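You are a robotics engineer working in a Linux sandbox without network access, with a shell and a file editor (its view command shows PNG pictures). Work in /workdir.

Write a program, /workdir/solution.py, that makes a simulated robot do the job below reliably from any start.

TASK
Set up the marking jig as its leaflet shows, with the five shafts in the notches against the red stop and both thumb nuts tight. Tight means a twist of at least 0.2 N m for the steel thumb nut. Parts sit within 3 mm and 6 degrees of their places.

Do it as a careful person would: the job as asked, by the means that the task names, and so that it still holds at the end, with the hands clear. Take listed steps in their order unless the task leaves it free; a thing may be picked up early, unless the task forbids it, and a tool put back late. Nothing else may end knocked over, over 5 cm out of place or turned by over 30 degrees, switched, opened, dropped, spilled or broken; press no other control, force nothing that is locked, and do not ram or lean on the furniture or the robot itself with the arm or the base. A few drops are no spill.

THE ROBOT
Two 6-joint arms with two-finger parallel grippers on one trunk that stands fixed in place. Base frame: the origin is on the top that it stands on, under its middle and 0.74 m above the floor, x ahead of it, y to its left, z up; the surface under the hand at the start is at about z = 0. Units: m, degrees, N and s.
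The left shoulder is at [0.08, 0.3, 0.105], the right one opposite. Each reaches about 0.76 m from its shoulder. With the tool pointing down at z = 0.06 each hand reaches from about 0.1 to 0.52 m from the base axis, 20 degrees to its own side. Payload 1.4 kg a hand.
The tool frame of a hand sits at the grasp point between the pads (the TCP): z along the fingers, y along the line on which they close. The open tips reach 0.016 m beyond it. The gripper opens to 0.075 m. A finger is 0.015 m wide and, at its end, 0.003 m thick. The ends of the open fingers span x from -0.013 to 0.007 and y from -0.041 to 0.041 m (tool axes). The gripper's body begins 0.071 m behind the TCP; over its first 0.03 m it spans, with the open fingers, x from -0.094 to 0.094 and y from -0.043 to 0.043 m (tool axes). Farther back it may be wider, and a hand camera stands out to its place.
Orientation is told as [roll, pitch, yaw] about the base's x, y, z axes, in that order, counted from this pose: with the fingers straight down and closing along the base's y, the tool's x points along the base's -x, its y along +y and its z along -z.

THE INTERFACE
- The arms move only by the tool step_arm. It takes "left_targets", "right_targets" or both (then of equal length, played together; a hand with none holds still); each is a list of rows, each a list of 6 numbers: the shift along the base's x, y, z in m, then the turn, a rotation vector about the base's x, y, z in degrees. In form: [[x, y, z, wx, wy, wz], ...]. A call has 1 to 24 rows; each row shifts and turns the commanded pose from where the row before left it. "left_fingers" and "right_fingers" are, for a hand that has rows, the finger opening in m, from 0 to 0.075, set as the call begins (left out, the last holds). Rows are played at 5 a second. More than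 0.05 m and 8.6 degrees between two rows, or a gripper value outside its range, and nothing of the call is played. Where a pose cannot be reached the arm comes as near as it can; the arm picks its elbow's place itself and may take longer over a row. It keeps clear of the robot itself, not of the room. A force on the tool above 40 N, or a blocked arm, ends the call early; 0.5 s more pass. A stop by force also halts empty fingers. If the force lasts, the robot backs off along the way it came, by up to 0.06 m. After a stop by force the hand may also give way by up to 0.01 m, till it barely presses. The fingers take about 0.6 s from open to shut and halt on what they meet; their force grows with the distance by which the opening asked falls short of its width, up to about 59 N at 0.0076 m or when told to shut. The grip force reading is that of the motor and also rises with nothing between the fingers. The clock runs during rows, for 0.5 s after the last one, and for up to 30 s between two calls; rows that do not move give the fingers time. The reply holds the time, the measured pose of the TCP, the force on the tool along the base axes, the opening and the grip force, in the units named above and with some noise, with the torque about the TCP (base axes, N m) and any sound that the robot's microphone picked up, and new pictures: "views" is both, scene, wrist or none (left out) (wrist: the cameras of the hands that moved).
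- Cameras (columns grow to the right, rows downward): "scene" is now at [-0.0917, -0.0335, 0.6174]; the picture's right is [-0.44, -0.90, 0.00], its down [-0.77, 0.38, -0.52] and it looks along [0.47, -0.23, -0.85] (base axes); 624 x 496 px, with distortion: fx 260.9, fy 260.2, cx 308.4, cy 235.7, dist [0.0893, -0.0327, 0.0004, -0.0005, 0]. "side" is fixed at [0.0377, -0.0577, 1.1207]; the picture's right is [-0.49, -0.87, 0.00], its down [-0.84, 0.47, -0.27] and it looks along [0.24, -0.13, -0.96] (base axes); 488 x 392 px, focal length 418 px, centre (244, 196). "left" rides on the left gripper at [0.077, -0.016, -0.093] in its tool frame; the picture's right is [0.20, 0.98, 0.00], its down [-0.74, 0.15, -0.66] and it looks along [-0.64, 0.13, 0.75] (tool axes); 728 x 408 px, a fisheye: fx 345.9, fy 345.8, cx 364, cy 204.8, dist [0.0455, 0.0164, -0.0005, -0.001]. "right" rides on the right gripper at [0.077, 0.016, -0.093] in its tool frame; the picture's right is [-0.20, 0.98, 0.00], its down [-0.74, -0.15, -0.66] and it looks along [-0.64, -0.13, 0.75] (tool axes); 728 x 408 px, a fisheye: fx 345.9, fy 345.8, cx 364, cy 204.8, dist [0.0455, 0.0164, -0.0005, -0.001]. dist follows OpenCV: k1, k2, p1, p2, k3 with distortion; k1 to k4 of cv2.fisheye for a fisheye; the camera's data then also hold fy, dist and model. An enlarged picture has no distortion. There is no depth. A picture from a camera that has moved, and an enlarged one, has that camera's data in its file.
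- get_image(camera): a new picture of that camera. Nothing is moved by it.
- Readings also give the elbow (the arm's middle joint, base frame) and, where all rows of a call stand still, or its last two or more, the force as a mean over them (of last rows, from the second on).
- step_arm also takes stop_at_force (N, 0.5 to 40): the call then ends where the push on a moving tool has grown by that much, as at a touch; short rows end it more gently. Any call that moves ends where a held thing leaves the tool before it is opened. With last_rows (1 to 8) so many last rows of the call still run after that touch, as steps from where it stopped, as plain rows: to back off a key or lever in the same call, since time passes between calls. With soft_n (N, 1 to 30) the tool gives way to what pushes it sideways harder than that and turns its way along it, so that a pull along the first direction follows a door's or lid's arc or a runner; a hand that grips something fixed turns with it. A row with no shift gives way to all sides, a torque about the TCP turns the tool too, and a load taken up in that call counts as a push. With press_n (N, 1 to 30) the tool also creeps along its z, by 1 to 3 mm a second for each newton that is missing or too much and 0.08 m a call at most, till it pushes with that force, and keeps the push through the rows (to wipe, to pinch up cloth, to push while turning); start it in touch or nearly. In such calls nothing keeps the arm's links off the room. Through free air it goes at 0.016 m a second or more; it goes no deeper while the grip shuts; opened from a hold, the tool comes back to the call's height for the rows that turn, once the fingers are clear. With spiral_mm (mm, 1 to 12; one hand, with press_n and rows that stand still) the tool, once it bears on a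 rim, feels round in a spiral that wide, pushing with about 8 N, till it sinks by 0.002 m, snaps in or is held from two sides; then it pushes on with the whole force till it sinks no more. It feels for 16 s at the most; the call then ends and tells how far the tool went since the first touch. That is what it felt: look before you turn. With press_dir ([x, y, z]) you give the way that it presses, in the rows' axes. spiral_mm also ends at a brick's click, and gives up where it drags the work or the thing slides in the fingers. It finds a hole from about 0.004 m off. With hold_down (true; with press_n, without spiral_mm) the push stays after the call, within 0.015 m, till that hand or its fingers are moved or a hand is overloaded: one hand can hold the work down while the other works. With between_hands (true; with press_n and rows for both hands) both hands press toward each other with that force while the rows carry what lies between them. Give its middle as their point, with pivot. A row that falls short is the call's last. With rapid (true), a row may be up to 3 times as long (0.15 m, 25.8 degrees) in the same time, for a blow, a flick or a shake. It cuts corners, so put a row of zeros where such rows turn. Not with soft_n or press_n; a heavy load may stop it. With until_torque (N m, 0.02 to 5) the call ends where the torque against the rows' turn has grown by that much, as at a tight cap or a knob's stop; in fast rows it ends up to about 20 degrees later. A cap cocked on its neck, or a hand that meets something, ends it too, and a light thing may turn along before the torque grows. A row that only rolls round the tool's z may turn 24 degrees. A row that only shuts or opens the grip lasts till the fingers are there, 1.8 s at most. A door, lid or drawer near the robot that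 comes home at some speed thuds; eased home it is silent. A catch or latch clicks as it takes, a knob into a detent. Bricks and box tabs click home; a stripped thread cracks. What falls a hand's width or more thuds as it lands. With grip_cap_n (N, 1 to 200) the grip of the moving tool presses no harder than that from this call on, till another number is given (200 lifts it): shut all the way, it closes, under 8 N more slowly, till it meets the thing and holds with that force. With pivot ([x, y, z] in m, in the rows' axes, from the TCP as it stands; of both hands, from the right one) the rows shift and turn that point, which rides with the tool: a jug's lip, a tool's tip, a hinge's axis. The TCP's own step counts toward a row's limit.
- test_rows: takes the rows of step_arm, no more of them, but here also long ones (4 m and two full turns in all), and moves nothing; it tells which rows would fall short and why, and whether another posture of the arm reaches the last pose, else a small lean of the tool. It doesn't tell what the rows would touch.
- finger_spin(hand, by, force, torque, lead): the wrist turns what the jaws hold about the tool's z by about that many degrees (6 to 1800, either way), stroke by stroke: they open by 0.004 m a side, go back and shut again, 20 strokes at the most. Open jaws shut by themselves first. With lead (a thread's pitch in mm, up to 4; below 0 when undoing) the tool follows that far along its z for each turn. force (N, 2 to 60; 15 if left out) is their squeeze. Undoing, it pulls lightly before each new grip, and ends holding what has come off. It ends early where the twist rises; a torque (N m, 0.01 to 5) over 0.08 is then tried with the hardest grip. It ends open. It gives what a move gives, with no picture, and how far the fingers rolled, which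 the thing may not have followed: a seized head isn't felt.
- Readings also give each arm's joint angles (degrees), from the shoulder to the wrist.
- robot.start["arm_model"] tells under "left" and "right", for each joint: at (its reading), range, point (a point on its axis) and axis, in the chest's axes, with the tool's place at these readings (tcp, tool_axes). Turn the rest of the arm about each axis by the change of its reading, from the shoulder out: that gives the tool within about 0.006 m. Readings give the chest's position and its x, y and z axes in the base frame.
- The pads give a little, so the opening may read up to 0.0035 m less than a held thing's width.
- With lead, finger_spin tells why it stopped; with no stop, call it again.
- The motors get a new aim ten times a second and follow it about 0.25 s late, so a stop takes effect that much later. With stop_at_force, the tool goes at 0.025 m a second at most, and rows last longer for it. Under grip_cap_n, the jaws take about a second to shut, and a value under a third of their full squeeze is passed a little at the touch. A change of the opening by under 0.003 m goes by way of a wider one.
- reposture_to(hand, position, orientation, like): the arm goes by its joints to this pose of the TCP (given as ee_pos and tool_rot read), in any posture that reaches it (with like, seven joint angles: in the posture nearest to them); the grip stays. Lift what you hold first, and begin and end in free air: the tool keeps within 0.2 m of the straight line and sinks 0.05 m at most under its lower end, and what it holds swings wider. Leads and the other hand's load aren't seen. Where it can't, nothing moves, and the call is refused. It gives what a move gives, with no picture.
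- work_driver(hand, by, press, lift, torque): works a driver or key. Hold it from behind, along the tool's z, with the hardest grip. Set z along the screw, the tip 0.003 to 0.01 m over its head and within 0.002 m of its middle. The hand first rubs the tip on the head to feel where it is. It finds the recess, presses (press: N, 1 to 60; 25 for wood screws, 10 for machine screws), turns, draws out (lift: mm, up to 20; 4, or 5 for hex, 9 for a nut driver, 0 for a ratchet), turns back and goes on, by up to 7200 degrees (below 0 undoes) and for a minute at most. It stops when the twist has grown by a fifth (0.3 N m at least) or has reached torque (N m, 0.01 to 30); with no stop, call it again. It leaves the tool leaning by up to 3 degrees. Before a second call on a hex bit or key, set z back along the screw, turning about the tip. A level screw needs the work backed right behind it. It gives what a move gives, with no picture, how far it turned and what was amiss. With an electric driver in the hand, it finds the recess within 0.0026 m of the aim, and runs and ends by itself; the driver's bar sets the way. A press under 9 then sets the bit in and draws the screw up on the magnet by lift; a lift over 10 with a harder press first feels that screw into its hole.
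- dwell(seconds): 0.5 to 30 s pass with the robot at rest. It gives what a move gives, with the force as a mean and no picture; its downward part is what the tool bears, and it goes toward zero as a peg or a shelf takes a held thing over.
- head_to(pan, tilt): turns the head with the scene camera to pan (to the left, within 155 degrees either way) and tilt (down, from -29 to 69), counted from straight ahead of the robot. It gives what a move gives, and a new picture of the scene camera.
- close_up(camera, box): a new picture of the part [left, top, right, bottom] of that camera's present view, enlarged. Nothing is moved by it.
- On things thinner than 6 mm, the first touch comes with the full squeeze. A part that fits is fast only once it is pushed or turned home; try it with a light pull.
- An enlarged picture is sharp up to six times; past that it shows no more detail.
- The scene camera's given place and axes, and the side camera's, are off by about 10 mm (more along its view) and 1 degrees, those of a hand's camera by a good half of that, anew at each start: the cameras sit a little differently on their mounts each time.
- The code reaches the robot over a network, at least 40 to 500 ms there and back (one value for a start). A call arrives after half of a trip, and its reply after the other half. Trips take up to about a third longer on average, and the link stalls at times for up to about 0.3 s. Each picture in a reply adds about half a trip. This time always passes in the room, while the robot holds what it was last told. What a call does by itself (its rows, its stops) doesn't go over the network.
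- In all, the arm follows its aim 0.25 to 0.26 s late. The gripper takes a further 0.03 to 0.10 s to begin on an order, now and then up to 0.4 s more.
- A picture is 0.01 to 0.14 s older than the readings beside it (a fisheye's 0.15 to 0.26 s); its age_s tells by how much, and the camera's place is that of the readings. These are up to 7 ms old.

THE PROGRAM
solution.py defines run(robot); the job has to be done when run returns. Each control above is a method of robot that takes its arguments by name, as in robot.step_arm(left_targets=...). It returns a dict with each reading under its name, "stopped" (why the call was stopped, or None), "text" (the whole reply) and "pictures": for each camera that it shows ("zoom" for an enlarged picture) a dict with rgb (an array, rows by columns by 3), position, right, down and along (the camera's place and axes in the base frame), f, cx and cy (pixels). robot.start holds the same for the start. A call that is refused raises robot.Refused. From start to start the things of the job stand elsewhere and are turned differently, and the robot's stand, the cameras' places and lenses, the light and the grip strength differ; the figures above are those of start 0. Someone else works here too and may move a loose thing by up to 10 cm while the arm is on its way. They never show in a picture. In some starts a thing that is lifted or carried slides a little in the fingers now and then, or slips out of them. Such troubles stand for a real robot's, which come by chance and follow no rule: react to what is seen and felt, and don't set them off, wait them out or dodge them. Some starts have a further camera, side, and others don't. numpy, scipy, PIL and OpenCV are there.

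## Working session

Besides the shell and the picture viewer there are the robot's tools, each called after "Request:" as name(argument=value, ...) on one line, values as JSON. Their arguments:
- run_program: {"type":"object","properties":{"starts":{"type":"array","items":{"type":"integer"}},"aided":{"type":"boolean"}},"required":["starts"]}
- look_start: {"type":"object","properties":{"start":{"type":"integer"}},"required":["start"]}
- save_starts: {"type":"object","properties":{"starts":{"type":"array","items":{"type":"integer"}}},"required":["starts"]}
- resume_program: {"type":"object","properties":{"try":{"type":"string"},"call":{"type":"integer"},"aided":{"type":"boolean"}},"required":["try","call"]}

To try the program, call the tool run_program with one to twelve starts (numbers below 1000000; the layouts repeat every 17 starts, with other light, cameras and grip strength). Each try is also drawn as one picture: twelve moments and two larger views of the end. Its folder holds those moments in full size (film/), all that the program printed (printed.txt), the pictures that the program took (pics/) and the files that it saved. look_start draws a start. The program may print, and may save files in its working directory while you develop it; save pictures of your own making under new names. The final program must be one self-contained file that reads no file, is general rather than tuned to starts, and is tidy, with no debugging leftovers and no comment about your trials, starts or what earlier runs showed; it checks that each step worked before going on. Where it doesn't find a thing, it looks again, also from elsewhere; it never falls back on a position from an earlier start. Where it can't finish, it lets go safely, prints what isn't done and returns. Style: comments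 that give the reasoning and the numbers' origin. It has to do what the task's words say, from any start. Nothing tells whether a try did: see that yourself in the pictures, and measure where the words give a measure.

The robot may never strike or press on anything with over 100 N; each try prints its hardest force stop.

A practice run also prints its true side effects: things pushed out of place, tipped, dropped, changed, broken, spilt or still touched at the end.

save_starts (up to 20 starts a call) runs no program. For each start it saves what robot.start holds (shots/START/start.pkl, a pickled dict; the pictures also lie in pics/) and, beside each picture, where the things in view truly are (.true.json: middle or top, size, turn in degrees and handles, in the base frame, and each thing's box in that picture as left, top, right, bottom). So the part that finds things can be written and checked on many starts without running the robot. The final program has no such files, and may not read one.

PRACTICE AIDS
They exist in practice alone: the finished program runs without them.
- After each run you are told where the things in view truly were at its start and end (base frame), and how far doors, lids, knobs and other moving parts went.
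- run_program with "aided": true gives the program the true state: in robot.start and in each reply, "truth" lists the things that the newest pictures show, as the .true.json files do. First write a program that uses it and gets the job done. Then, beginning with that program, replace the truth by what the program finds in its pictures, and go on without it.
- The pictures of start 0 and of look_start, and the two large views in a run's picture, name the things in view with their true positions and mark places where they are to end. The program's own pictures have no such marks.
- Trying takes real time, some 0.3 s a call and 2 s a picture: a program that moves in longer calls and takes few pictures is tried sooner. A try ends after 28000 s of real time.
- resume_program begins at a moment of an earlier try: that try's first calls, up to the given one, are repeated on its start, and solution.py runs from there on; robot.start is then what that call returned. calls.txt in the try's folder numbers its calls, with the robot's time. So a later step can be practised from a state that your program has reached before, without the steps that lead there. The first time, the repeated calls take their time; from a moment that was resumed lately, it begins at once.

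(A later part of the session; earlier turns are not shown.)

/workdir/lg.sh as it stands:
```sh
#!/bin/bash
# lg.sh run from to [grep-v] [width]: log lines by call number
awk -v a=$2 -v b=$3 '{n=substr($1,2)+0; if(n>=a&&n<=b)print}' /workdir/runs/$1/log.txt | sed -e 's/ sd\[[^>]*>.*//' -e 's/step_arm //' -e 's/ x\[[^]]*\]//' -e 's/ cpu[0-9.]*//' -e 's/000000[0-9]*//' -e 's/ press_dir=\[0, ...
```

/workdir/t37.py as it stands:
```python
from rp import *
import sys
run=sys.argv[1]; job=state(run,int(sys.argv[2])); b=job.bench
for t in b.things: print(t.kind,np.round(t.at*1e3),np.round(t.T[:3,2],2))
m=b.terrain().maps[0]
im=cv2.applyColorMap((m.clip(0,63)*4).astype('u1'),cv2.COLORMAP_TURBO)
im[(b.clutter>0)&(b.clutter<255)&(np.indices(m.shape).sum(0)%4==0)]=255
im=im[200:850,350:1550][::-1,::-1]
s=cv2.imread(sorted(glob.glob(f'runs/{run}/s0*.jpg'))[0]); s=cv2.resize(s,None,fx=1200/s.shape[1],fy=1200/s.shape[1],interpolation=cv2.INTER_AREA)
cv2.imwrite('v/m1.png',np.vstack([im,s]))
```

```bash
cd /workdir; grep -E 'LEG|TROUBLE|SITS|THINGS' runs/018_start35/log.txt | cut -c1-330 | grep -v SITS | head -40
```

```text
[20 12s] THINGS plate[383 -22 -0] board[422 296 -1] rack[289 286 0] leaflet[527 49 1] bar[183 40 6] stop[491 -196 13] rail[72 -171 11] rail[307 -219 11] shaft[158 232 6] shaft[284 254 20] shaft[289 286 20] shaft[290 433 6] shaft[300 349 20] sleeve[348 118 15] sleeve[514 282 15] nut[323 178 9] nut[446 169 9] dowel[391 353 20] dow
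[20 12s] LEG dowel left cost0.7 last=True from[391 353 20] tilt15 to[427 -76 21] tilt15 grip[1 -0 18] cpu90
[23 50s] LEG dowel left cost0.8 last=True from[391 353 20] tilt22 to[428 -76 21] tilt22 grip[-1 4 17] cpu92
[59 90s] THINGS plate[382 -23 -0] board[422 296 -1] rack[289 286 0] leaflet[526 48 2] bar[182 41 6] stop[491 -197 13] rail[70 -170 11] rail[305 -219 11] shaft[157 232 6] shaft[284 254 20] shaft[289 286 20] shaft[293 433 6] shaft[300 349 20] sleeve[347 118 15] sleeve[515 281 15] nut[322 178 9] nut[446 169 9] dowel[426 -77 23] dow
[59 90s] LEG dowel left cost0.1 last=True from[447 356 20] tilt7 to[336 -75 22] tilt8 grip[-0 2 18] cpu106
[80 130s] LEG stop right cost0.1 last=True from[491 -197 13] tilt0 to[381 -75 30] tilt0 grip[-1 0 11] cpu111
[85 144s] LEG stop right cost0.1 last=True from[491 -197 13] tilt0 to[381 -76 30] tilt0 grip[-1 0 11] cpu112
[101 168s] TROUBLE the stop is held up over the jig
[121 189s] THINGS plate[381 -23 -0] board[422 296 -1] rack[289 286 0] leaflet[526 47 2] bar[181 41 6] rail[69 -170 12] rail[304 -219 11] shaft[157 233 6] shaft[283 254 20] shaft[289 286 20] shaft[293 433 6] shaft[300 349 20] sleeve[347 118 15] sleeve[515 281 15] nut[322 178 9] nut[446 169 9] dowel[426 -77 23] dowel[335 -75 22] s
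[121 189s] LEG stop right cost0.3 last=True from[248 -162 14] tilt0 to[380 -76 30] tilt0 grip[-1 -0 5] cpu127
[147 232s] LEG rail right cost0.2 last=True from[304 -219 11] tilt1 to[381 -41 27] tilt0 grip[-1 0 8] cpu132
[167 256s] LEG rail right cost0.2 last=True from[69 -170 12] tilt7 to[382 7 27] tilt7 grip[-2 0 7] cpu136
[192 291s] LEG sleeve right cost1.4 last=True from[347 118 15] tilt30 to[485 -19 31] tilt30 grip[-4 -3 13] cpu141
[217 322s] LEG sleeve left cost0.4 last=True from[515 281 15] tilt8 to[277 -15 31] tilt7 grip[-0 -2 15] cpu145
[243 367s] LEG shaft left cost0.9 last=True from[300 349 20] tilt24 to[445 -19 39] tilt22 grip[0 11 -3] cpu151
[267 399s] LEG shaft left cost0.7 last=True from[283 254 20] tilt16 to[413 -19 39] tilt15 grip[0 11 -2] cpu157
[287 426s] LEG shaft left cost0.3 last=True from[289 286 20] tilt9 to[382 -18 39] tilt8 grip[0 12 -1] cpu162
[311 457s] LEG shaft left cost0.9 last=True from[293 433 6] tilt16 to[350 -18 39] tilt15 grip[-13 0 -2] cpu167
[346 499s] THINGS plate[381 -23 -1] board[421 296 -1] rack[289 287 1] leaflet[525 47 2] bar[181 41 6] rail[382 6 27] rail[381 -42 27] shaft[157 233 6] shaft[413 -18 40] shaft[381 -19 40] shaft[349 -17 41] shaft[445 -20 40] sleeve[486 -20 32] sleeve[278 -15 32] nut[322 178 10] nut[446 169 9] dowel[425 -77 23] dowel[335 -75 22] st
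[346 499s] LEG shaft left cost5.6 last=False from[157 233 6] tilt24 to[110 70 6] tilt15 grip[-13 -3 22] cpu183
[350 521s] TROUBLE the shaft is not where it was
[369 530s] THINGS plate[381 -23 -1] board[421 296 -1] rack[289 287 1] leaflet[525 47 2] bar[181 41 6] rail[382 6 27] rail[381 -42 27] shaft[413 -18 40] shaft[381 -19 40] shaft[349 -17 41] shaft[445 -20 40] sleeve[486 -20 32] sleeve[278 -15 32] nut[322 178 10] nut[446 169 9] dowel[425 -77 22] dowel[335 -75 22] stop[379 -76 29] le
[369 530s] TROUBLE no hand can get at a shaft
[388 558s] THINGS plate[381 -23 -1] board[421 296 -1] rack[289 287 1] leaflet[525 47 2] bar[181 41 6] rail[382 6 27] rail[381 -42 27] shaft[414 -18 40] shaft[381 -19 40] shaft[349 -17 41] shaft[445 -20 40] sleeve[486 -20 32] sleeve[278 -15 32] nut[322 178 10] nut[446 169 9] dowel[425 -77 22] dowel[335 -75 22] stop[380 -76 29] le
[388 558s] TROUBLE no hand can get at a shaft
[407 570s] THINGS plate[381 -23 -1] board[421 296 -1] rack[289 287 1] leaflet[525 47 2] bar[181 41 6] rail[382 6 27] rail[381 -42 27] shaft[414 -18 40] shaft[381 -19 40] shaft[349 -17 41] shaft[446 -20 40] sleeve[486 -20 32] sleeve[278 -15 32] nut[322 178 10] nut[446 169 9] dowel[426 -77 22] dowel[335 -75 22] stop[380 -76 29] le
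[407 570s] TROUBLE no hand can get at a shaft
[426 583s] THINGS plate[381 -23 -1] board[421 296 -1] rack[289 287 1] leaflet[525 47 2] bar[181 41 6] rail[382 6 27] rail[381 -42 27] shaft[414 -18 40] shaft[381 -19 40] shaft[349 -17 40] shaft[446 -20 40] sleeve[486 -20 31] sleeve[278 -15 32] nut[322 178 10] nut[446 169 9] dowel[426 -77 22] dowel[335 -75 22] stop[380 -76 29] le
[426 583s] TROUBLE no hand can get at a shaft
[445 596s] THINGS plate[381 -23 -1] board[421 296 -1] rack[289 287 1] leaflet[525 47 2] bar[181 41 6] rail[382 6 27] rail[381 -42 27] shaft[414 -18 40] shaft[381 -19 40] shaft[349 -17 40] shaft[446 -20 40] sleeve[486 -20 31] sleeve[278 -15 31] nut[322 178 10] nut[446 169 9] dowel[426 -77 22] dowel[335 -75 22] stop[380 -76 29] le
[445 596s] TROUBLE no hand can get at a shaft
[464 609s] THINGS plate[381 -23 -1] board[421 296 -1] rack[288 287 1] leaflet[525 47 2] bar[181 41 6] rail[382 6 27] rail[381 -42 27] shaft[414 -18 40] shaft[381 -19 40] shaft[349 -17 40] shaft[446 -20 40] sleeve[486 -20 31] sleeve[278 -15 31] nut[322 178 10] nut[446 169 9] dowel[426 -77 22] dowel[335 -75 22] stop[380 -76 29] le
[464 609s] TROUBLE no hand can get at a shaft
[483 623s] THINGS plate[381 -23 -1] board[421 296 -1] rack[288 287 1] leaflet[525 47 2] bar[181 41 6] rail[382 6 27] rail[381 -42 27] shaft[414 -19 40] shaft[382 -19 40] shaft[349 -17 40] shaft[446 -20 40] sleeve[486 -20 31] sleeve[278 -15 31] nut[322 178 10] nut[446 169 9] dowel[426 -77 22] dowel[335 -75 22] stop[380 -76 29] le
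[483 623s] TROUBLE no hand can get at a shaft
```

```bash
cd /workdir && grep -E 'LEG|TROUBLE|WRING' runs/018_start38/log.txt | cut -c1-200 | tail -22; echo; grep -E 'LEG|TROUBLE|WRING' runs/018_start36/log.txt | cut -c1-200 | tail -22
```

```text
[310 517s] LEG shaft left cost0.6 last=True from[173 188 6] tilt8 to[220 62 39] tilt8 grip[-13 0 -3] cpu154
[330 561s] LEG shaft left cost5.8 last=False from[163 292 6] tilt31 to[240 -150 6] tilt30 grip[-13 -0 -29] cpu162
[348 594s] LEG shaft right cost0.2 last=True from[239 -149 5] tilt0 to[188 63 39] tilt0 grip[-11 -0 -1] cpu165
[372 636s] LEG shaft left cost0.5 last=True from[316 58 39] tilt0 to[316 59 38] tilt0 grip[-11 0 -1] cpu170
[379 656s] LEG shaft left cost0.4 last=True from[284 60 40] tilt0 to[284 60 39] tilt0 grip[-0 11 1] cpu172
[383 662s] LEG shaft left cost0.4 last=True from[252 60 40] tilt0 to[252 61 39] tilt0 grip[-0 11 1] cpu174
[387 668s] LEG shaft left cost0.4 last=True from[220 62 40] tilt1 to[220 62 39] tilt0 grip[-11 0 -1] cpu176
[391 674s] LEG shaft right cost0.4 last=True from[188 64 39] tilt0 to[188 64 39] tilt0 grip[-11 -0 -1] cpu177
[398 693s] LEG bar left cost0.7 last=True from[426 48 5] tilt1 to[252 62 51] tilt0 grip[-1 0 14] cpu180
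[457 777s] LEG nut left cost0.1 last=True from[462 300 23] tilt7 to[356 58 66] tilt7 grip[0 1 13] cpu195
[608 1123s] WRING 0.54
[611 1127s] LEG nut left cost1.4 last=True from[389 251 11] tilt30 to[148 65 67] tilt30 grip[-4 -0 12] cpu216
[620 1145s] TROUBLE the fingers are 0 mm apart on the nut
[621 1146s] TROUBLE the move was stopped: stopped in row 1 (left hand): the held thing left the tool; the commanded pose is now the measured one
[646 1171s] LEG nut right cost4.8 last=False from[196 84 55] tilt7 to[250 -80 15] tilt14 grip[-11 0 -1] cpu263
[649 1213s] LEG nut right cost1.9 last=True from[199 86 54] tilt18 to[148 65 67] tilt38 grip[-9 1 9] cpu266
[653 1225s] TROUBLE the nut is not where it was
[666 1235s] LEG nut right cost4.9 last=False from[260 81 55] tilt6 to[250 -80 15] tilt14 grip[-11 0 -1] cpu308
[669 1277s] LEG nut right cost1.8 last=True from[263 83 55] tilt25 to[148 65 67] tilt30 grip[-8 0 10] cpu312
[671 1284s] LEG nut right cost1.2 last=True from[263 81 49] tilt5 to[148 65 67] tilt8 grip[-0 -1 13] cpu317
[673 1291s] TROUBLE no hand can get at a nut
[686 1306s] LEG nut left cost4.6 last=False from[196 84 56] tilt15 to[250 -80 15] tilt9 grip[-11 0 -1] cpu363

[246 409s] LEG shaft right cost0.3 last=True from[324 -87 45] tilt8 to[325 -87 39] tilt0 grip[-11 -0 1] cpu146
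[266 435s] LEG shaft right cost0.5 last=True from[292 26 20] tilt2 to[324 -119 39] tilt0 grip[-0 11 1] cpu152
[290 467s] LEG shaft right cost0.5 last=True from[295 57 20] tilt2 to[324 -151 39] tilt0 grip[-0 11 1] cpu158
[317 501s] LEG shaft right cost0.4 last=True from[298 89 21] tilt9 to[324 -183 39] tilt8 grip[-12 0 1] cpu163
[340 531s] LEG shaft left cost3.4 last=False from[188 228 6] tilt20 to[120 70 6] tilt22 grip[-12 -0 -18] cpu172
[359 567s] LEG shaft right cost0.2 last=True from[122 70 7] tilt1 to[323 -214 39] tilt0 grip[-11 0 1] cpu174
[389 615s] LEG shaft right cost0.4 last=True from[324 -214 44] tilt15 to[324 -214 38] tilt7 grip[-12 -0 -1] cpu179
[411 643s] LEG shaft right cost0.4 last=True from[325 -86 40] tilt0 to[325 -86 38] tilt0 grip[-11 -0 1] cpu184
[415 648s] LEG shaft right cost0.4 last=True from[325 -117 40] tilt0 to[324 -118 39] tilt0 grip[0 11 1] cpu186
[419 653s] LEG shaft right cost0.4 last=True from[325 -149 40] tilt0 to[324 -150 39] tilt0 grip[0 11 1] cpu188
[423 658s] LEG shaft right cost0.4 last=True from[324 -181 40] tilt0 to[324 -182 39] tilt0 grip[-11 -0 -1] cpu190
[427 664s] LEG shaft right cost0.4 last=True from[324 -214 40] tilt0 to[323 -214 39] tilt0 grip[-11 0 1] cpu192
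[431 669s] LEG bar right cost0.7 last=True from[445 -152 5] tilt1 to[323 -150 51] tilt0 grip[1 0 14] cpu193
[451 697s] LEG nut left cost0.2 last=True from[386 28 24] tilt7 to[325 -46 67] tilt7 grip[-1 -1 13] cpu199
[599 1022s] WRING 0.56
[602 1026s] LEG nut right cost5.5 last=False from[493 -41 9] tilt38 to[100 -550 15] tilt39 grip[2 -4 -9] cpu234
[615 1070s] TROUBLE the move was stopped: stopped in row 6 (right hand): the arm was blocked; the commanded pose is now the measured one
[637 1100s] LEG nut left cost5.1 last=False from[127 70 9] tilt29 to[120 -70 15] tilt38 grip[-5 2 -9] cpu269
[657 1164s] LEG nut right cost3.2 last=False from[119 -67 12] tilt9 to[160 -540 15] tilt7 grip[-9 0 3] cpu292
[681 1231s] LEG nut right cost1.2 last=True from[171 -549 11] tilt28 to[323 -255 66] tilt30 grip[-4 0 12] cpu302
[825 1537s] WRING 0.51
[837 1554s] WRING 0.51
```

```bash
cd /workdir && for s in 35 36 37 38; do ls -l --time-style=full-iso runs/018_start$s/state0.pkl runs/018_start$s/log.txt runs/018_start$s/film.png| awk '{print $7,$9}'; done; ls -l --time-style=full-iso src/i_plan.py src/h_bench.py | awk '{print $7,$9}'; nproc; free -m; df -h /workdir | tail -1
```

```text
00:00:00.000000000 runs/018_start35/film.png
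22:38:29.132641602 runs/018_start35/log.txt
22:19:24.529882961 runs/018_start35/state0.pkl
00:00:00.000000000 runs/018_start36/film.png
23:12:11.988714261 runs/018_start36/log.txt
22:19:24.960692986 runs/018_start36/state0.pkl
00:00:00.000000000 runs/018_start37/film.png
23:14:37.373275674 runs/018_start37/log.txt
22:19:24.324693014 runs/018_start37/state0.pkl
00:00:00.000000000 runs/018_start38/film.png
23:01:56.557984473 runs/018_start38/log.txt
22:19:24.405849947 runs/018_start38/state0.pkl
22:17:48.589917394 src/h_bench.py
22:16:44.864317152 src/i_plan.py
2
               total        used        free      shared  buff/cache   available
Mem:            3984         352        3579          13         285        3632
Swap:              0           0           0
/dev/vda        252G  5.5G   76G   7% /
```

```bash
cd /workdir && ./lg.sh 018_start35 85 102 'see \(rack\|board\|nut\|sleeve\)' 200; ./lg.sh 018_start35 346 351 'cand' 200
```

```text
[85] orient share0 fit0.79 s0.76 n204 z1.3 off[5.2 13.7 -6.2 1.6 -0.4 2.3] ra,pl,st,do,do
[85] see rail s0.81 n331 z1.4 off[0.2 0.8 1.1 0.0 -0.2 0.2]
[85] see stop s0.89 n177 z1.6 off[-0.0 -0.5 -1.4 0.0 0.4 -0.1]
[85] see plate s0.77 n345 z2.5 off[0.2 -0.9 -0.5 -0.1 0.1 0.0]
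[85] SAVED leg
[85] LEG stop right cost0.1 last=True from[491 -197 13] tilt0 to[381 -76 30] tilt0 grip[-1 0 11]
[85] look tool[380.1 -87.2 110.9] plate@plate[0.0 0.0 0.0] z[-0.000 -0.000 1.000] TRUE[0.0 0.0 33.0] tilt0
[86] . f=0.025 r18[116.0 -109.9 -7.3 -0.2 -5.8 99.3] ->[493.7 -183.4 102.9][-3.4 -1.6 98.8] F[1 0 0] M[-0.05 0.02 -0.01] w24.9 
[87] orient share0 fit0.85 s0.85 n197 z1.0 off[0.7 -1.1 -0.7 0.0 -0.3 -0.2] pl,ra,st,do
[87] see plate s0.81 n393 z1.4 off[0.2 -0.8 0.0 -0.2 -0.1 -0.1]
[87] see rail s0.92 n145 z1.0 off[0.2 0.0 -0.5 0.1 0.0 0.0]
[87] see stop s0.89 n257 z1.3 off[-0.5 0.2 0.1 0.3 -0.4 -0.1]
[87] look tool[491.1 -197.0 103.1] stop@plate[-111.4 172.8 13.6] z[0.018 0.009 1.000] TRUE[-110.0 173.1 14.0] tilt0
[88] .  r3[-2.0 -1.1 -56.9 -0.5 1.8 0.1] ->[493.0 -185.0 49.0][-2.0 -1.6 98.6] F[-0 0 0] M[0.00 0.02 -0.03] w24.9 
[89] orient share0 fit0.83 s0.85 n166 z0.3 off[0.1 -0.1 0.1 0.1 0.1 0.0] pl,st,ra,do
[89] see plate s0.80 n311 z0.3 off[0.1 -0.1 0.1 0.0 0.0 -0.0]
[89] see rail s0.84 n61 z0.7 off[0.1 0.0 -0.1 0.0 0.0 0.0]
[89] see stop s0.89 n272 z1.5 off[0.1 0.0 -0.3 0.3 -0.5 0.0]
[89] PICK
[89] look tool[490.0 -198.8 49.2] stop@plate[-111.5 172.7 13.3] z[0.027 0.014 1.000] TRUE[-110.0 173.1 14.0] tilt0
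[90] .  r4[0.9 0.6 -25.5 0.3 -0.6 0.1] ->[493.4 -184.4 22.5][-2.2 -1.8 98.9] F[0 0 0] M[-0.03 0.06 0.01] w24.9 
[91] . f=0.0 r3 ->[493.2 -184.2 22.4][-2.2 -1.8 98.9] F[1 0 1] M[0.08 0.05 -0.01] w14.8 
[92] .  r7[0.1 0.5 34.0 0.1 -0.3 -0.0] ->[492.8 -183.0 45.2][-1.5 -1.8 99.0] F[3 1 -1] M[-0.01 -0.03 0.04] w14.8 
[93] see stop* s0.75 n250 z0.9 off[-0.4 0.1 0.5 0.5 -0.4 0.0]
[93] orient share0 fit0.78 s0.73 n96 z0.9 off[-0.9 1.0 0.4 0.0 -0.1 0.2] pl,ra,do
[93] see plate s0.74 n244 z0.8 off[-0.3 0.4 0.2 0.0 -0.1 0.1]
[93] see rail s0.78 n54 z0.5 off[0.1 0.0 0.0 -0.0 0.0 0.0]
[93] see dowel s0.87 n37 z0.3 off[-0.0 0.1 0.2 -0.0 -0.0 -0.0]
[93] INSERT
[93] look tool[490.2 -198.1 44.8] held[-1.9 -0.3 10.6] z[0.01 0.01 -1.00] stop@plate[-111.5 171.6 34.9] z[0.021 0.021 1.000] TRUE[-110.0 173.1 37.0] tilt0
[94] .  r17[-117.1 124.9 56.2 1.5 6.0 -97.3] ->[379.3 -59.0 104.2][1.7 0.6 1.6] F[2 2 -1] M[0.03 0.00 -0.01] w14.8 
[95] see stop* s0.82 n257 z0.5 off[0.1 -0.0 -0.2 0.0 0.1 0.0]
[95] orient share0 fit0.80 s0.76 n140 z0.9 off[0.3 0.9 0.5 0.2 0.0 0.1] ra,pl
[95] see rail s0.80 n283 z0.7 off[0.1 0.3 0.2 -0.0 -0.0 0.1]
[95] see plate s0.73 n200 z0.9 off[-0.1 0.3 0.5 0.1 -0.0 0.0]
[95] look tool[380.4 -74.1 103.2] held[-2.0 -0.4 10.8] z[0.01 0.01 -1.00] stop@plate[-1.2 52.0 92.6] z[-0.006 -0.013 1.000] TRUE[0.1 51.0 94.0] tilt1
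[96] .  r4[0.7 -3.1 -38.1 0.6 -0.4 -0.5] ->[377.1 -61.5 66.8][1.8 0.4 1.2] F[2 1 -1] M[-0.01 0.03 0.01] w14.8 
[97] see stop* s0.76 n257 z0.4 off[0.0 0.0 0.0 0.1 -0.1 -0.0]
[97] orient share0 fit0.80 s0.74 n114 z1.1 off[0.6 -0.0 -0.7 0.0 -0.2 -0.1] ra,pl
[97] see rail s0.78 n242 z1.2 off[0.5 0.1 -0.2 0.0 -0.0 -0.0]
[97] see plate s0.66 n134 z1.2 off[0.4 -0.3 -0.0 0.0 -0.0 -0.1]
[97] look tool[376.9 -76.2 65.8] held[-2.1 -0.4 10.8] z[0.01 0.01 -1.00] stop@plate[2.2 54.1 55.2] z[-0.002 -0.009 1.000] TRUE[3.1 54.1 57.0] tilt1
[98] .  r2[2.2 0.6 -0.2 0.2 0.0 0.3] ->[379.1 -61.6 67.8][2.1 0.2 1.2] F[-1 0 -2] M[-0.02 0.00 -0.01] w14.8 
[99] .  r2[0.1 2.3 -0.7 0.2 -0.2 0.3] ->[380.6 -59.5 69.7][2.6 -0.3 1.5] F[2 2 -0] M[-0.01 0.03 -0.01] w14.8 
[100] .  r2[-2.0 -1.1 -1.5 -0.3 0.5 -0.4] ->[377.5 -60.7 64.4][2.1 0.4 1.3] F[-1 0 -3] M[-0.01 0.01 0.03] w14.8 
[101] .  r2[2.8 -0.1 3.4 0.3 -0.4 0.2] ->[383.0 -58.7 72.1][2.8 -0.7 1.1] F[1 -0 -0] M[-0.03 0.01 -0.03] w14.8 
[101] TROUBLE the stop is held up over the jig
[101] RECOVER
[101] SAVED recover
[101] UNLOAD
[102] . f=0.0 r3 ->[382.7 -58.7 72.0][2.8 -0.6 1.1] F[-0 0 -2] M[-0.04 -0.01 0.01] w14.8 
[346] THINGS plate[381 -23 -1] board[421 296 -1] rack[289 287 1] leaflet[525 47 2] bar[181 41 6] rail[382 6 27] rail[381 -42 27] shaft[157 233 6] shaft[413 -18 40] shaft[381 -19 40] shaft[349 -17 41] 
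[346] SAVED leg
[346] LEG shaft left cost5.6 last=False from[157 233 6] tilt24 to[110 70 6] tilt15 grip[-13 -3 22]
[347] . f=0.022 l12[66.7 -2.4 -335.3 -0.4 81.9 -1.1] ->[315.8 299.5 180.7][0.7 -29.7 -0.3] F[-1 0 2] M[-0.01 0.06 -0.01] w21.9 
[348] . f=0.022 l24[-277.6 -62.0 -87.0 16.3 5.4 -48.1] ->[-9.7 237.1 80.1][3.6 -21.9 -39.8] F[-1 -1 1] M[0.02 -0.01 0.02] w21.9 
[349] . f=0.022 l11[116.7 30.8 7.4 14.3 36.5 -22.5] ->[-9.1 237.1 80.0][3.6 -21.9 -39.8] F[-0 1 0] M[0.00 0.02 0.03] w21.9 
[350] see shaft s0.00 n2 z0.0 off
[350] TROUBLE the shaft is not where it was
[350] RECOVER
[350] SAVED recover
[350] look tool[-4.8 220.3 77.1] shaft@plate[229.0 -251.2 5.8] z[0.221 -0.973 0.071] TRUE[228.4 -252.1 6.0] tilt0
[351] .  l24[51.4 86.4 2.3 12.3 60.5 42.1] ->[-9.1 237.1 79.9][3.6 -21.9 -39.8] F[0 0 1] M[-0.02 0.02 -0.06] w21.9 
```

```bash
cd /workdir && for r in runs/013_start0 runs/015_start{0,2,3,4,5,7,9,10}; do echo $r $(stat -c %Y $r/log.txt $r/state0.pkl 2>/dev/null| tr '\n' ' ' | awk '{print $1-$2}') $(tail -1 $r/log.txt | cut -c1-14); done; ./lg.sh 018_start38 611 622 'see \(rack\|board\|sleeve\|shaft\|plate\|bar\)' 200
```

```text
runs/013_start0
runs/015_start0 3407 [702 1408s] SA
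runs/015_start2 998 [155 225s] SAV
runs/015_start3 1099 [187 269s] SAV
runs/015_start4 1527 [369 582s] SAV
runs/015_start5 1866 [487 994s] SAV
runs/015_start7 1147 [213 350s] SAV
runs/015_start9 1233 [214 453s] SAV
runs/015_start10 1467 [294 488s] SAV
[611] .  l3[0.7 0.7 35.7 -0.2 -0.1 0.1] ->[361.6 50.1 119.3][-3.0 1.5 14.8] F[-2 1 -1] M[-0.01 -0.01 0.05] w36.1 
[611] SAVED leg
[611] LEG nut left cost1.4 last=True from[389 251 11] tilt30 to[148 65 67] tilt30 grip[-4 -0 12]
[612] . f=0.036 l20[30.0 186.3 -20.7 31.9 20.6 -103.8] ->[393.2 234.2 96.2][-0.8 27.2 -93.5] F[2 -2 1] M[-0.02 0.01 0.03] w36.1 
[613] orient share0 fit0.87 s0.86 n402 z2.3 off[-0.4 2.8 1.7 0.3 0.3 0.1] ra,bo,nu,ra,pl,sh,ba
[613] identify 0.76@59 0.75@58 0.73@58 0.62@51 0.56@66 0.53@43 0.52@76
[613] see nut s0.72 n87 z0.6 off[0.3 0.4 -0.1 -0.2 0.0 -0.2]
[613] look tool[390.0 241.8 98.8] nut@plate[-130.9 -199.6 12.4] z[0.026 0.863 0.505] TRUE[-131.1 -198.7 11.0] tilt58
[614] .  l3[-2.5 1.7 -55.1 0.5 0.2 -0.3] ->[390.3 236.1 47.3][-0.4 27.4 -93.6] F[-0 -1 1] M[-0.02 0.00 0.00] w36.1 
[615] orient share0 fit0.84 s0.83 n236 z0.6 off[-0.5 0.4 0.1 0.0 0.1 -0.0] ra,bo,nu,pl,ra
[615] see nut s0.74 n104 z0.6 off[-0.0 -0.1 -0.2 -0.3 0.1 -0.1]
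[615] PICK
[615] look tool[387.6 244.6 50.3] nut@plate[-130.9 -199.5 12.1] z[0.028 0.860 0.509] TRUE[-131.1 -198.7 11.0] tilt58
[616] .  l2[1.2 -2.3 -4.5 -0.7 0.2 -0.1] ->[391.8 234.7 41.3][-0.5 27.3 -93.8] F[-1 2 -1] M[-0.01 -0.08 0.01] w36.1 
[617] .  l3[-1.8 2.1 -25.3 0.1 0.3 0.2] ->[390.8 237.3 16.6][-0.5 27.2 -93.7] F[0 0 1] M[0.05 -0.02 0.03] w36.1 
[618] . f=0.0 l3 ->[390.6 237.4 16.4][-0.6 27.2 -93.8] F[0 -1 1] M[0.04 0.01 0.00] w24.5 
[619] .  l5[1.0 -0.1 23.7 -0.2 -0.3 -0.0] ->[389.9 239.4 38.4][-1.0 28.1 -94.2] F[1 0 1] M[0.08 -0.01 0.01] w0.2 
[620] TROUBLE the fingers are 0 mm apart on the nut
[620] RECOVER
[620] SAVED recover
[620] UNLOAD
[621] . f=0.0 l3 ->[389.7 239.6 38.5][-1.1 28.3 -94.3] F[-1 1 0] M[-0.05 0.02 0.00] w0.2 STOPPED stopped in row 1 (left hand): the held thing left the tool stopped in row 1 (left hand): the held thing
[621] TROUBLE the move was stopped: stopped in row 1 (left hand): the held thing left the tool
[621] SURVEY
[622] .  l24[-61.6 60.0 167.8 -72.2 -26.0 79.2] ->[326.3 299.5 203.1][-0.1 -36.5 0.1] F[-0 0 -1] M[0.05 0.07 -0.04] w0.2 tail: cannot open 'runs/013_start0/log.txt' for reading: No such file or directory
```

```bash
cd /workdir && ./lg.sh 018_start36 602 636 'see \(rack\|board\|sleeve\|shaft\|plate\|bar\|rail\|stop\|dowel\)\|cand' 200; cat crops.py
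```

```text
[602] .  r3[1.1 0.6 35.8 -0.1 -0.2 0.0] ->[315.4 -35.5 114.0][-0.4 -0.5 104.7] F[-2 -2 -3] M[0.04 -0.05 0.00] w36.0 
[602] SAVED leg
[602] LEG nut right cost5.5 last=False from[493 -41 9] tilt38 to[100 -550 15] tilt39 grip[2 -4 -9]
[603] .  l24[77.2 -5.0 -112.1 -13.9 25.6 -7.1] ->[324.7 299.6 394.1][-3.3 -83.1 3.0] F[0 -2 -4] M[0.03 -0.08 0.04] w35.6 
[604] .  l4[-74.9 0.3 113.6 -0.1 -26.7 -0.0] ->[245.7 293.7 507.0][-178.6 -70.5 177.7] F[-0 1 -5] M[-0.06 -0.04 -0.06] w35.6 
[605] . f=0.036 r12[168.7 1.5 -15.8 38.4 -1.7 -35.7] ->[482.3 -34.7 100.1][1.4 -38.6 67.1] F[1 0 0] M[-0.08 0.01 -0.03] w36.0 
[606] orient share0 fit0.77 s0.69 n121 z1.2 off[0.7 1.3 0.7 0.2 -0.1 -0.1] bo,nu,ra
[606] identify 0.81@179 0.81@179 0.77@179 0.76@179 0.75@179 0.75@179 0.66@175
[606] see nut s0.78 n149 z0.8 off[0.1 -0.3 -0.2 -0.0 0.2 -0.0]
[606] look tool[488.6 -47.4 98.4] nut@plate[-109.1 163.3 9.9] z[0.007 0.019 -1.000] TRUE[-111.0 163.0 10.0] tilt180
[607] .  r3[0.7 2.7 -57.3 -0.1 0.3 0.6] ->[485.0 -30.1 45.1][2.0 -38.5 67.1] F[1 0 1] M[-0.02 0.01 -0.02] w36.0 
[608] orient share0 fit0.79 s0.69 n96 z1.8 off[-1.5 1.5 0.2 0.1 0.0 0.3] bo,nu
[608] see nut s0.70 n152 z0.9 off[0.2 0.8 0.1 -0.1 0.3 -0.0]
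[608] PICK
[608] look tool[492.5 -43.9 43.1] nut@plate[-109.7 163.5 10.0] z[0.009 0.014 -1.000] TRUE[-111.0 163.0 10.0] tilt180
[609] .  r4[-1.5 -0.7 -25.3 -0.3 -0.1 -0.1] ->[484.0 -31.3 20.5][2.0 -38.5 67.1] F[-2 -1 -0] M[0.06 0.01 0.04] w36.0 
[610] . f=0.0 r3 ->[484.2 -31.3 20.3][1.9 -38.6 67.1] F[1 0 1] M[-0.04 0.05 -0.03] w23.9 
[611] .  r5[1.1 0.3 25.0 0.3 -0.5 -0.0] ->[482.0 -32.9 35.5][2.3 -38.0 67.0] F[1 0 -0] M[-0.02 -0.03 0.04] w23.9 
[612] .  r2[1.9 1.5 9.1 0.5 -0.3 -0.2] ->[484.4 -30.9 45.9][1.9 -38.4 67.0] F[4 2 -0] M[0.03 0.06 0.06] w23.9 
[613] identify 0.80@179 0.80@179 0.69@176 0.59@171 0.45@162 0.42@30 0.39@155
[613] see nut* s0.73 n125 z0.5 off[0.1 -0.2 -0.0 -0.4 0.6 0.1]
[613] orient share0 fit0.83 s0.75 n48 z1.5 off[-0.4 2.3 1.1 0.3 0.1 0.0] bo
[613] SET_DOWN
[613] look tool[491.5 -45.0 43.5] held[1.8 -0.2 9.8] z[0.62 0.01 0.79] nut@plate[-109.3 163.9 35.4] z[0.018 0.002 -1.000] TRUE[-111.0 164.0 35.0] tilt180
[614] .  r24[-196.2 -487.4 10.9 34.9 49.5 -141.4] ->[287.6 -519.6 59.0][26.9 13.8 -88.5] F[1 -1 1] M[-0.06 -0.01 0.01] w23.9 
[615] .  r15[-198.3 -28.3 13.2 35.5 2.6 -80.7] ->[220.5 -538.6 65.8][20.2 24.4 -117.0] F[0 0 0] M[0.02 0.00 -0.03] w23.9 STOPPED stopped in row 6 (right hand): the arm was blocked the right forearm le
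[615] TROUBLE the move was stopped: stopped in row 6 (right hand): the arm was blocked
[615] RECOVER
[615] SAVED recover
[615] UNLOAD
[616] . f=0.0 r3 ->[220.5 -538.7 65.8][20.2 24.4 -117.0] F[-0 0 -0] M[-0.02 -0.01 -0.02] w23.9 stops so far: 1
[617] .  r5[0.9 -1.6 21.3 -0.4 -0.1 0.1] ->[220.1 -536.4 82.6][19.6 25.1 -117.2] F[1 1 -2] M[0.03 0.01 -0.02] w23.9 stops so far: 1
[618] .  r2[0.8 -1.9 7.8 -0.8 -0.2 0.0] ->[221.0 -536.6 91.2][19.8 24.8 -117.0] F[-0 2 -4] M[-0.06 0.00 0.04] w23.9 the right forearm leant on something, up to 7 N
[619] .  r24[100.9 460.0 30.0 -34.1 -27.4 135.1] ->[320.9 -82.1 123.8][17.8 -23.1 21.2] F[5 2 1] M[0.05 -0.04 0.02] w23.9 the right forearm leant on something, up to 4 N
[620] .  r14[-212.7 152.4 -62.0 5.1 -19.1 53.5] ->[111.8 70.0 63.4][3.6 -40.0 82.8] F[1 -1 0] M[-0.05 -0.01 -0.02] w23.9 stops so far: 1
[621] orient share0 fit0.81 s0.76 n126 z1.0 off[-0.4 -0.9 -1.1 -0.1 0.1 -0.1] ra
[621] look tool[122.5 61.0 60.1] held[1.8 -0.2 9.8] z[0.62 0.01 0.79] nut@plate[-213.4 -207.1 51.8] z[-0.010 0.002 -1.000] TRUE[-213.0 -207.0 52.0] tilt179
[622] . press_n=2 r24 ->[112.6 75.6 21.6][3.5 -41.6 82.8] F[0 -1 4] M[-0.17 0.01 -0.04] w23.9 stops so far: 1
[622] LET_GO
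[623] . f=0.036 r3 ->[113.3 75.2 20.7][3.7 -41.5 82.6] F[-0 -2 4] M[-0.03 0.02 0.07] w36.4 stops so far: 1
[624] .  r3[1.8 0.8 38.5 0.3 -0.0 -0.1] ->[113.2 69.9 48.3][3.6 -40.0 82.4] F[0 1 -2] M[0.04 0.02 0.02] w36.4 stops so far: 1
[625] .  r24[228.9 -371.9 259.9 -9.8 -35.6 -85.4] ->[344.5 -300.6 306.0][1.0 -63.6 -1.6] F[1 -1 -1] M[0.00 0.04 0.03] w36.4 stops so far: 1
[626] .  r7[-95.4 0.3 202.1 -0.2 -46.7 0.0] ->[252.7 -299.0 509.9][177.1 -69.4 -177.1] F[-0 -0 -1] M[0.04 0.03 0.07] w36.4 stops so far: 1
[626] SURVEY
[627] . head_to pan=0 tilt=60 stops so far: 1
"""crops.py out x0 y0 w h scale cols run:n ... (overlay pictures)"""
import sys,cv2,numpy as np,os
x0,y0,w,h=map(int,sys.argv[1:5]); s=float(sys.argv[5]); cols=int(sys.argv[6]); ims=[]
for a in sys.argv[7:]:
    r,ns=a.split(':')
    for n in ns.split(','):
        if n.endswith('r'):
            from rp import pics; im=cv2.imread(pics(r)[int(n[:-1])]); im=(255*(im/255.)**0.75).astype('u1')
        else: im=cv2.imread(f'/workdir/runs/{r}/k{int(n):04d}.jpg')
        im=cv2.resize(im[y0:y0+h,x0:x0+w],None,fx=s,fy=s,interpolation=cv2.INTER_CUBIC); cv2.putText(im,f"{r.split('start')[1]}:{n}",(4,16),0,.55,(0,255,255),2); ims.append(im)
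while len(ims)%cols: ims.append(ims[0]*0)
cv2.imwrite('/workdir/v/m1.png',np.vstack([np.hstack(ims[i:i+cols]) for i in range(0,len(ims),cols)]))
```

```bash
cd /workdir && grep -m1 'arm was blocked' runs/018_start36/log.txt | cut -c150-700; OMP_NUM_THREADS=1 python3 t37.py 018_start36 603 >/dev/null; python3 - <<'E'
import cv2
im=cv2.imread('/workdir/v/m1.png'); cv2.imwrite('/workdir/v/m2.png',cv2.resize(im,None,fx=.7,fy=.7,interpolation=cv2.INTER_AREA))
E
python3 crops.py 200 200 360 300 1.3 3 018_start38:613,615,620r
```

```text
pped in row 6 (right hand): the arm was blocked; the commanded pose is now the measured one the right forearm leant on something, up to 27 N | stops so far: 1 | stopped in row 6 (right hand): the arm was blocked; the commanded pose is now the measured one
```

View /workdir/v/m2.png

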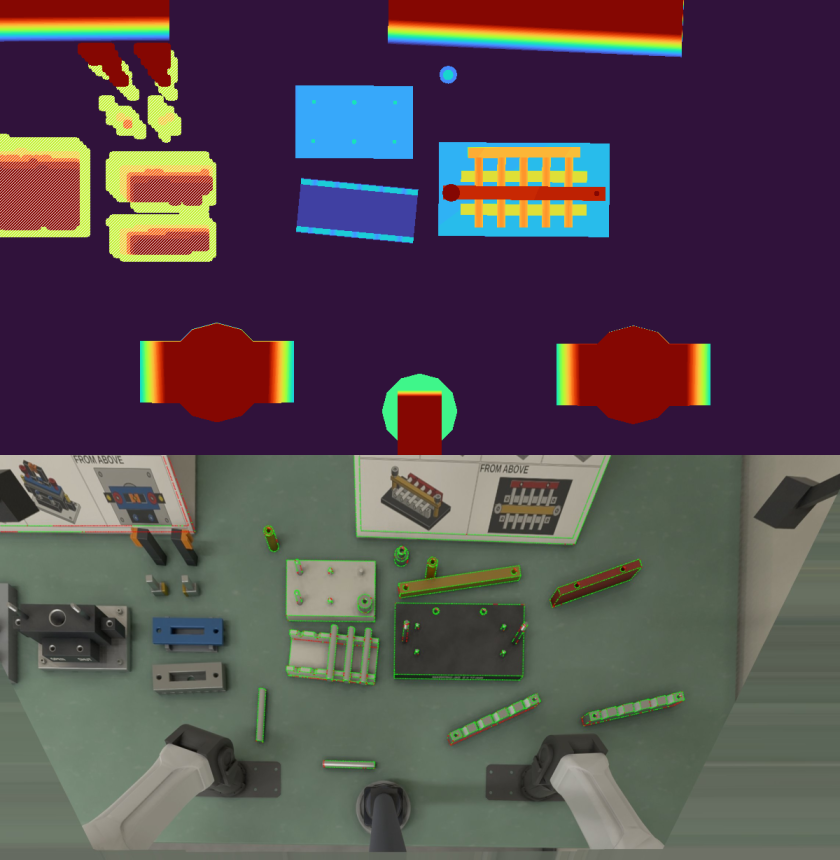

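View /workdir/v/m1.png

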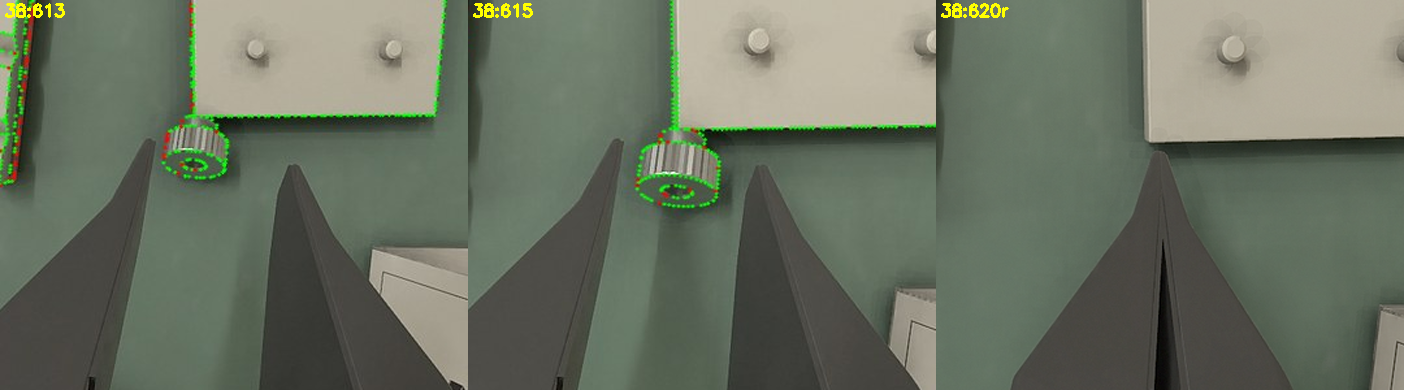

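```bash
cd /workdir && ./lg.sh 018_start38 622 700 'see \(rack\|board\|sleeve\|shaft\|plate\|bar\|rail\|stop\|dowel\)\| \.  \|THINGS' 170 | head -60; ls runs/018_start38/s0*; python3 - <<'E'
import cv2,glob
im=cv2.imread(sorted(glob.glob('/workdir/runs/018_start38/s0*.jpg'))[-3]); print(im.shape)
cv2.imwrite('/workdir/v/m1.png',cv2.resize(im[250:900,350:1250],None,fx=1.3,fy=1.3))
E
```

```text
[624] . head_to pan=0 tilt=60 
[634] UNLOAD
[635] . f=0.0 l3 ->[249.5 296.8 512.0][-179.1 -69.8 178.5] F[0 1 -1] M[-0.03 0.00 -0.07] w0.2 
[635] SURVEY
[636] . head_to pan=0 tilt=60 
[646] cand nut 0.69 s0.64 [196 84 55] z[-0.02 -0.99 -0.12]
[646] cand nut 0.65 s0.62 [259 81 56] z[-0.01 -1.00 -0.09]
[646] cand nut 0.63 s0.61 [229 81 53] z[-0.07 -1.00 -0.02]
[646] SAVED leg
[646] LEG nut right cost4.8 last=False from[196 84 55] tilt7 to[250 -80 15] tilt14 grip[-11 0 -1]
[647] . f=0.036 r12[70.4 3.6 -331.0 1.0 80.9 2.8] ->[315.9 -298.5 180.1][0.1 -29.9 0.0] F[3 -0 2] M[-0.01 -0.10 -0.02] w36.2 
[648] . f=0.036 r17[-126.2 386.9 -28.0 -11.1 10.6 90.8] ->[188.1 89.0 153.1][-0.5 -14.0 91.1] F[0 -1 0] M[0.07 -0.02 -0.01] w36.2 
[649] orient share0 fit0.79 s0.73 n565 z0.5 off[-0.4 0.3 -0.3 0.0 0.1 -0.0] ra,ra,ra,nu,ba,pl,nu,st,sh,sh,sh,sh,sh,sl,sl
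[649] identify 0.48@55 0.48@19 0.46@79 0.45@143 0.44@75 0.44@5 0.43@19
[649] see nut s0.52 n71 z0.1 off[0.0 0.1 -0.3 -0.1 -0.1 -0.2]
[649] SAVED leg
[649] LEG nut right cost1.9 last=True from[199 86 54] tilt18 to[148 65 67] tilt38 grip[-9 1 9]
[649] look tool[194.7 84.5 148.7] nut@plate[53.8 -28.0 54.6] z[0.058 0.818 0.572] TRUE[-103.9 -4.6 67.0] tilt0
[650] . f=0.036 r5[7.8 -0.4 1.2 8.6 0.3 -5.0] ->[197.7 87.1 152.5][-0.1 -21.7 86.6] F[1 2 1] M[-0.03 0.01 -0.01] w36.2 
[651] orient share0 fit0.78 s0.72 n561 z1.4 off[0.7 -1.2 -0.9 -0.1 0.2 -0.2] ra,ra,ra,ba,nu,pl,nu,sh,sh,sh,sh,st,sh,sl,sl
[651] identify 0.50@55 0.50@55 0.50@56 0.47@26 0.47@25 0.46@15 0.46@86
[651] see nut s0.51 n71 z0.6 off[-0.1 -0.6 -0.0 0.0 0.3 0.4]
[651] look tool[202.9 82.8 145.7] nut@plate[54.0 -27.3 54.5] z[0.049 0.819 0.572] TRUE[-103.9 -4.6 67.0] tilt0
[653] orient share0 fit0.78 s0.73 n459 z1.9 off[-2.6 0.7 0.1 0.1 0.1 0.2] ra,ra,ra,ba,pl,nu,sh,st,sh,sh,sh,sh,sl
[653] see nut s0.35 n69 z1.3 off[-1.4 0.5 -0.3 0.2 -0.1 -0.5]
[653] TROUBLE the nut is not where it was
[653] RECOVER
[653] SAVED recover
[653] look tool[199.2 83.5 91.2] nut@plate[54.0 -27.3 54.5] z[0.049 0.819 0.572] TRUE[-103.9 -4.6 67.0] tilt0
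[655] SURVEY
[656] . head_to pan=0 tilt=60 
[666] SAVED leg
[666] LEG nut right cost4.9 last=False from[260 81 55] tilt6 to[250 -80 15] tilt14 grip[-11 0 -1]
[667] . f=0.036 r12[71.5 1.2 -333.2 0.4 81.6 3.0] ->[319.0 -302.9 182.1][-1.0 -29.9 0.5] F[-2 -0 -2] M[0.06 -0.09 0.06] w36.2 
[668] . f=0.036 r17[-64.5 387.5 -30.1 -11.7 10.0 92.0] ->[252.6 87.5 153.6][-2.4 -14.5 93.0] F[-2 -3 -2] M[0.02 -0.04 -0.01] w36.2 
[669] orient share0 fit0.79 s0.72 n587 z0.7 off[-0.4 0.9 0.1 0.0 0.1 -0.0] ra,ra,ra,ba,nu,nu,pl,sh,sh,sh,sh,sh,st,sl,sl
[669] identify 0.48@54 0.47@12 0.47@2 0.46@116 0.45@31 0.45@45 0.44@90
[669] see nut s0.50 n73 z0.2 off[-0.0 -0.1 0.4 0.3 -0.0 0.0]
[669] SAVED leg
[669] LEG nut right cost1.8 last=True from[263 83 55] tilt25 to[148 65 67] tilt30 grip[-8 0 10]
[669] look tool[257.2 83.7 149.2] nut@plate[-9.9 -27.1 55.7] z[0.035 0.814 0.580] TRUE[-103.9 -4.6 67.0] tilt0
[670] . f=0.036 r6[8.9 -5.4 3.0 15.0 1.3 -4.3] ->[262.9 81.1 152.7][-1.2 -28.2 89.1] F[2 1 1] M[-0.07 0.00 0.02] w36.2 
[671] orient share0 fit0.78 s0.73 n499 z1.3 off[0.8 -1.0 -1.0 -0.1 0.2 -0.2] ra,ra,ra,ba,nu,pl,nu,sh,sh,sh,sh,sh,sl,sl,st
[671] identify 0.57@5 0.56@53 0.53@47 0.45@13 0.45@79 0.45@85 0.44@124
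[671] see nut s0.61 n70 z0.7 off[0.2 1.2 -1.4 -0.8 -0.5 -0.0]
[671] SAVED leg
[671] LEG nut right cost1.2 last=True from[263 81 49] tilt5 to[148 65 67] tilt8 grip[-0 -1 13]
[671] look tool[265.5 77.9 144.1] nut@plate[-9.9 -24.4 50.0] z[0.070 -0.075 0.995] TRUE[-103.9 -4.6 67.0] tilt0
[672] . f=0.036 r6[-8.6 0.5 -7.5 -15.7 -4.5 -3.1] ->[254.7 81.5 147.7][-6.6 -14.1 87.7] F[-1 -2 -0] M[0.00 0.03 -0.01] w36.2 
[673] orient share0 fit0.79 s0.73 n563 z0.7 off[-0.4 0.8 0.2 0.0 0.0 0.1] ra,ra,ra,pl,ba,nu,st,nu,sh,sh,sh,sh,sh,sl,sl
[673] identify 0.59@124 0.56@16 0.54@78 0.54@123 0.53@15 0.53@10 0.51@8
[673] see nut s0.58 n69 z0.7 off[-0.3 -0.8 1.4 -0.2 0.1 -0.1]
[673] TROUBLE no hand can get at a nut
[673] RECOVER
[673] SAVED recover
[673] look tool[259.6 77.3 143.2] nut@plate[-11.9 -16.9 53.0] z[0.008 0.829 -0.559] TRUE[-103.9 -4.6 67.0] tilt0
[675] SURVEY
[676] . head_to pan=0 tilt=60 
[686] see nut s0.23 n78 z0.2 off[0.0 -0.0 0.1 -0.1 -0.0 0.1]
[686] SAVED leg
runs/018_start38/s0020.jpg
runs/018_start38/s0310.jpg
runs/018_start38/s0457.jpg
runs/018_start38/s0634.jpg
runs/018_start38/s0646.jpg
runs/018_start38/s0666.jpg
runs/018_start38/s0686.jpg
(1100, 2285, 3)
```

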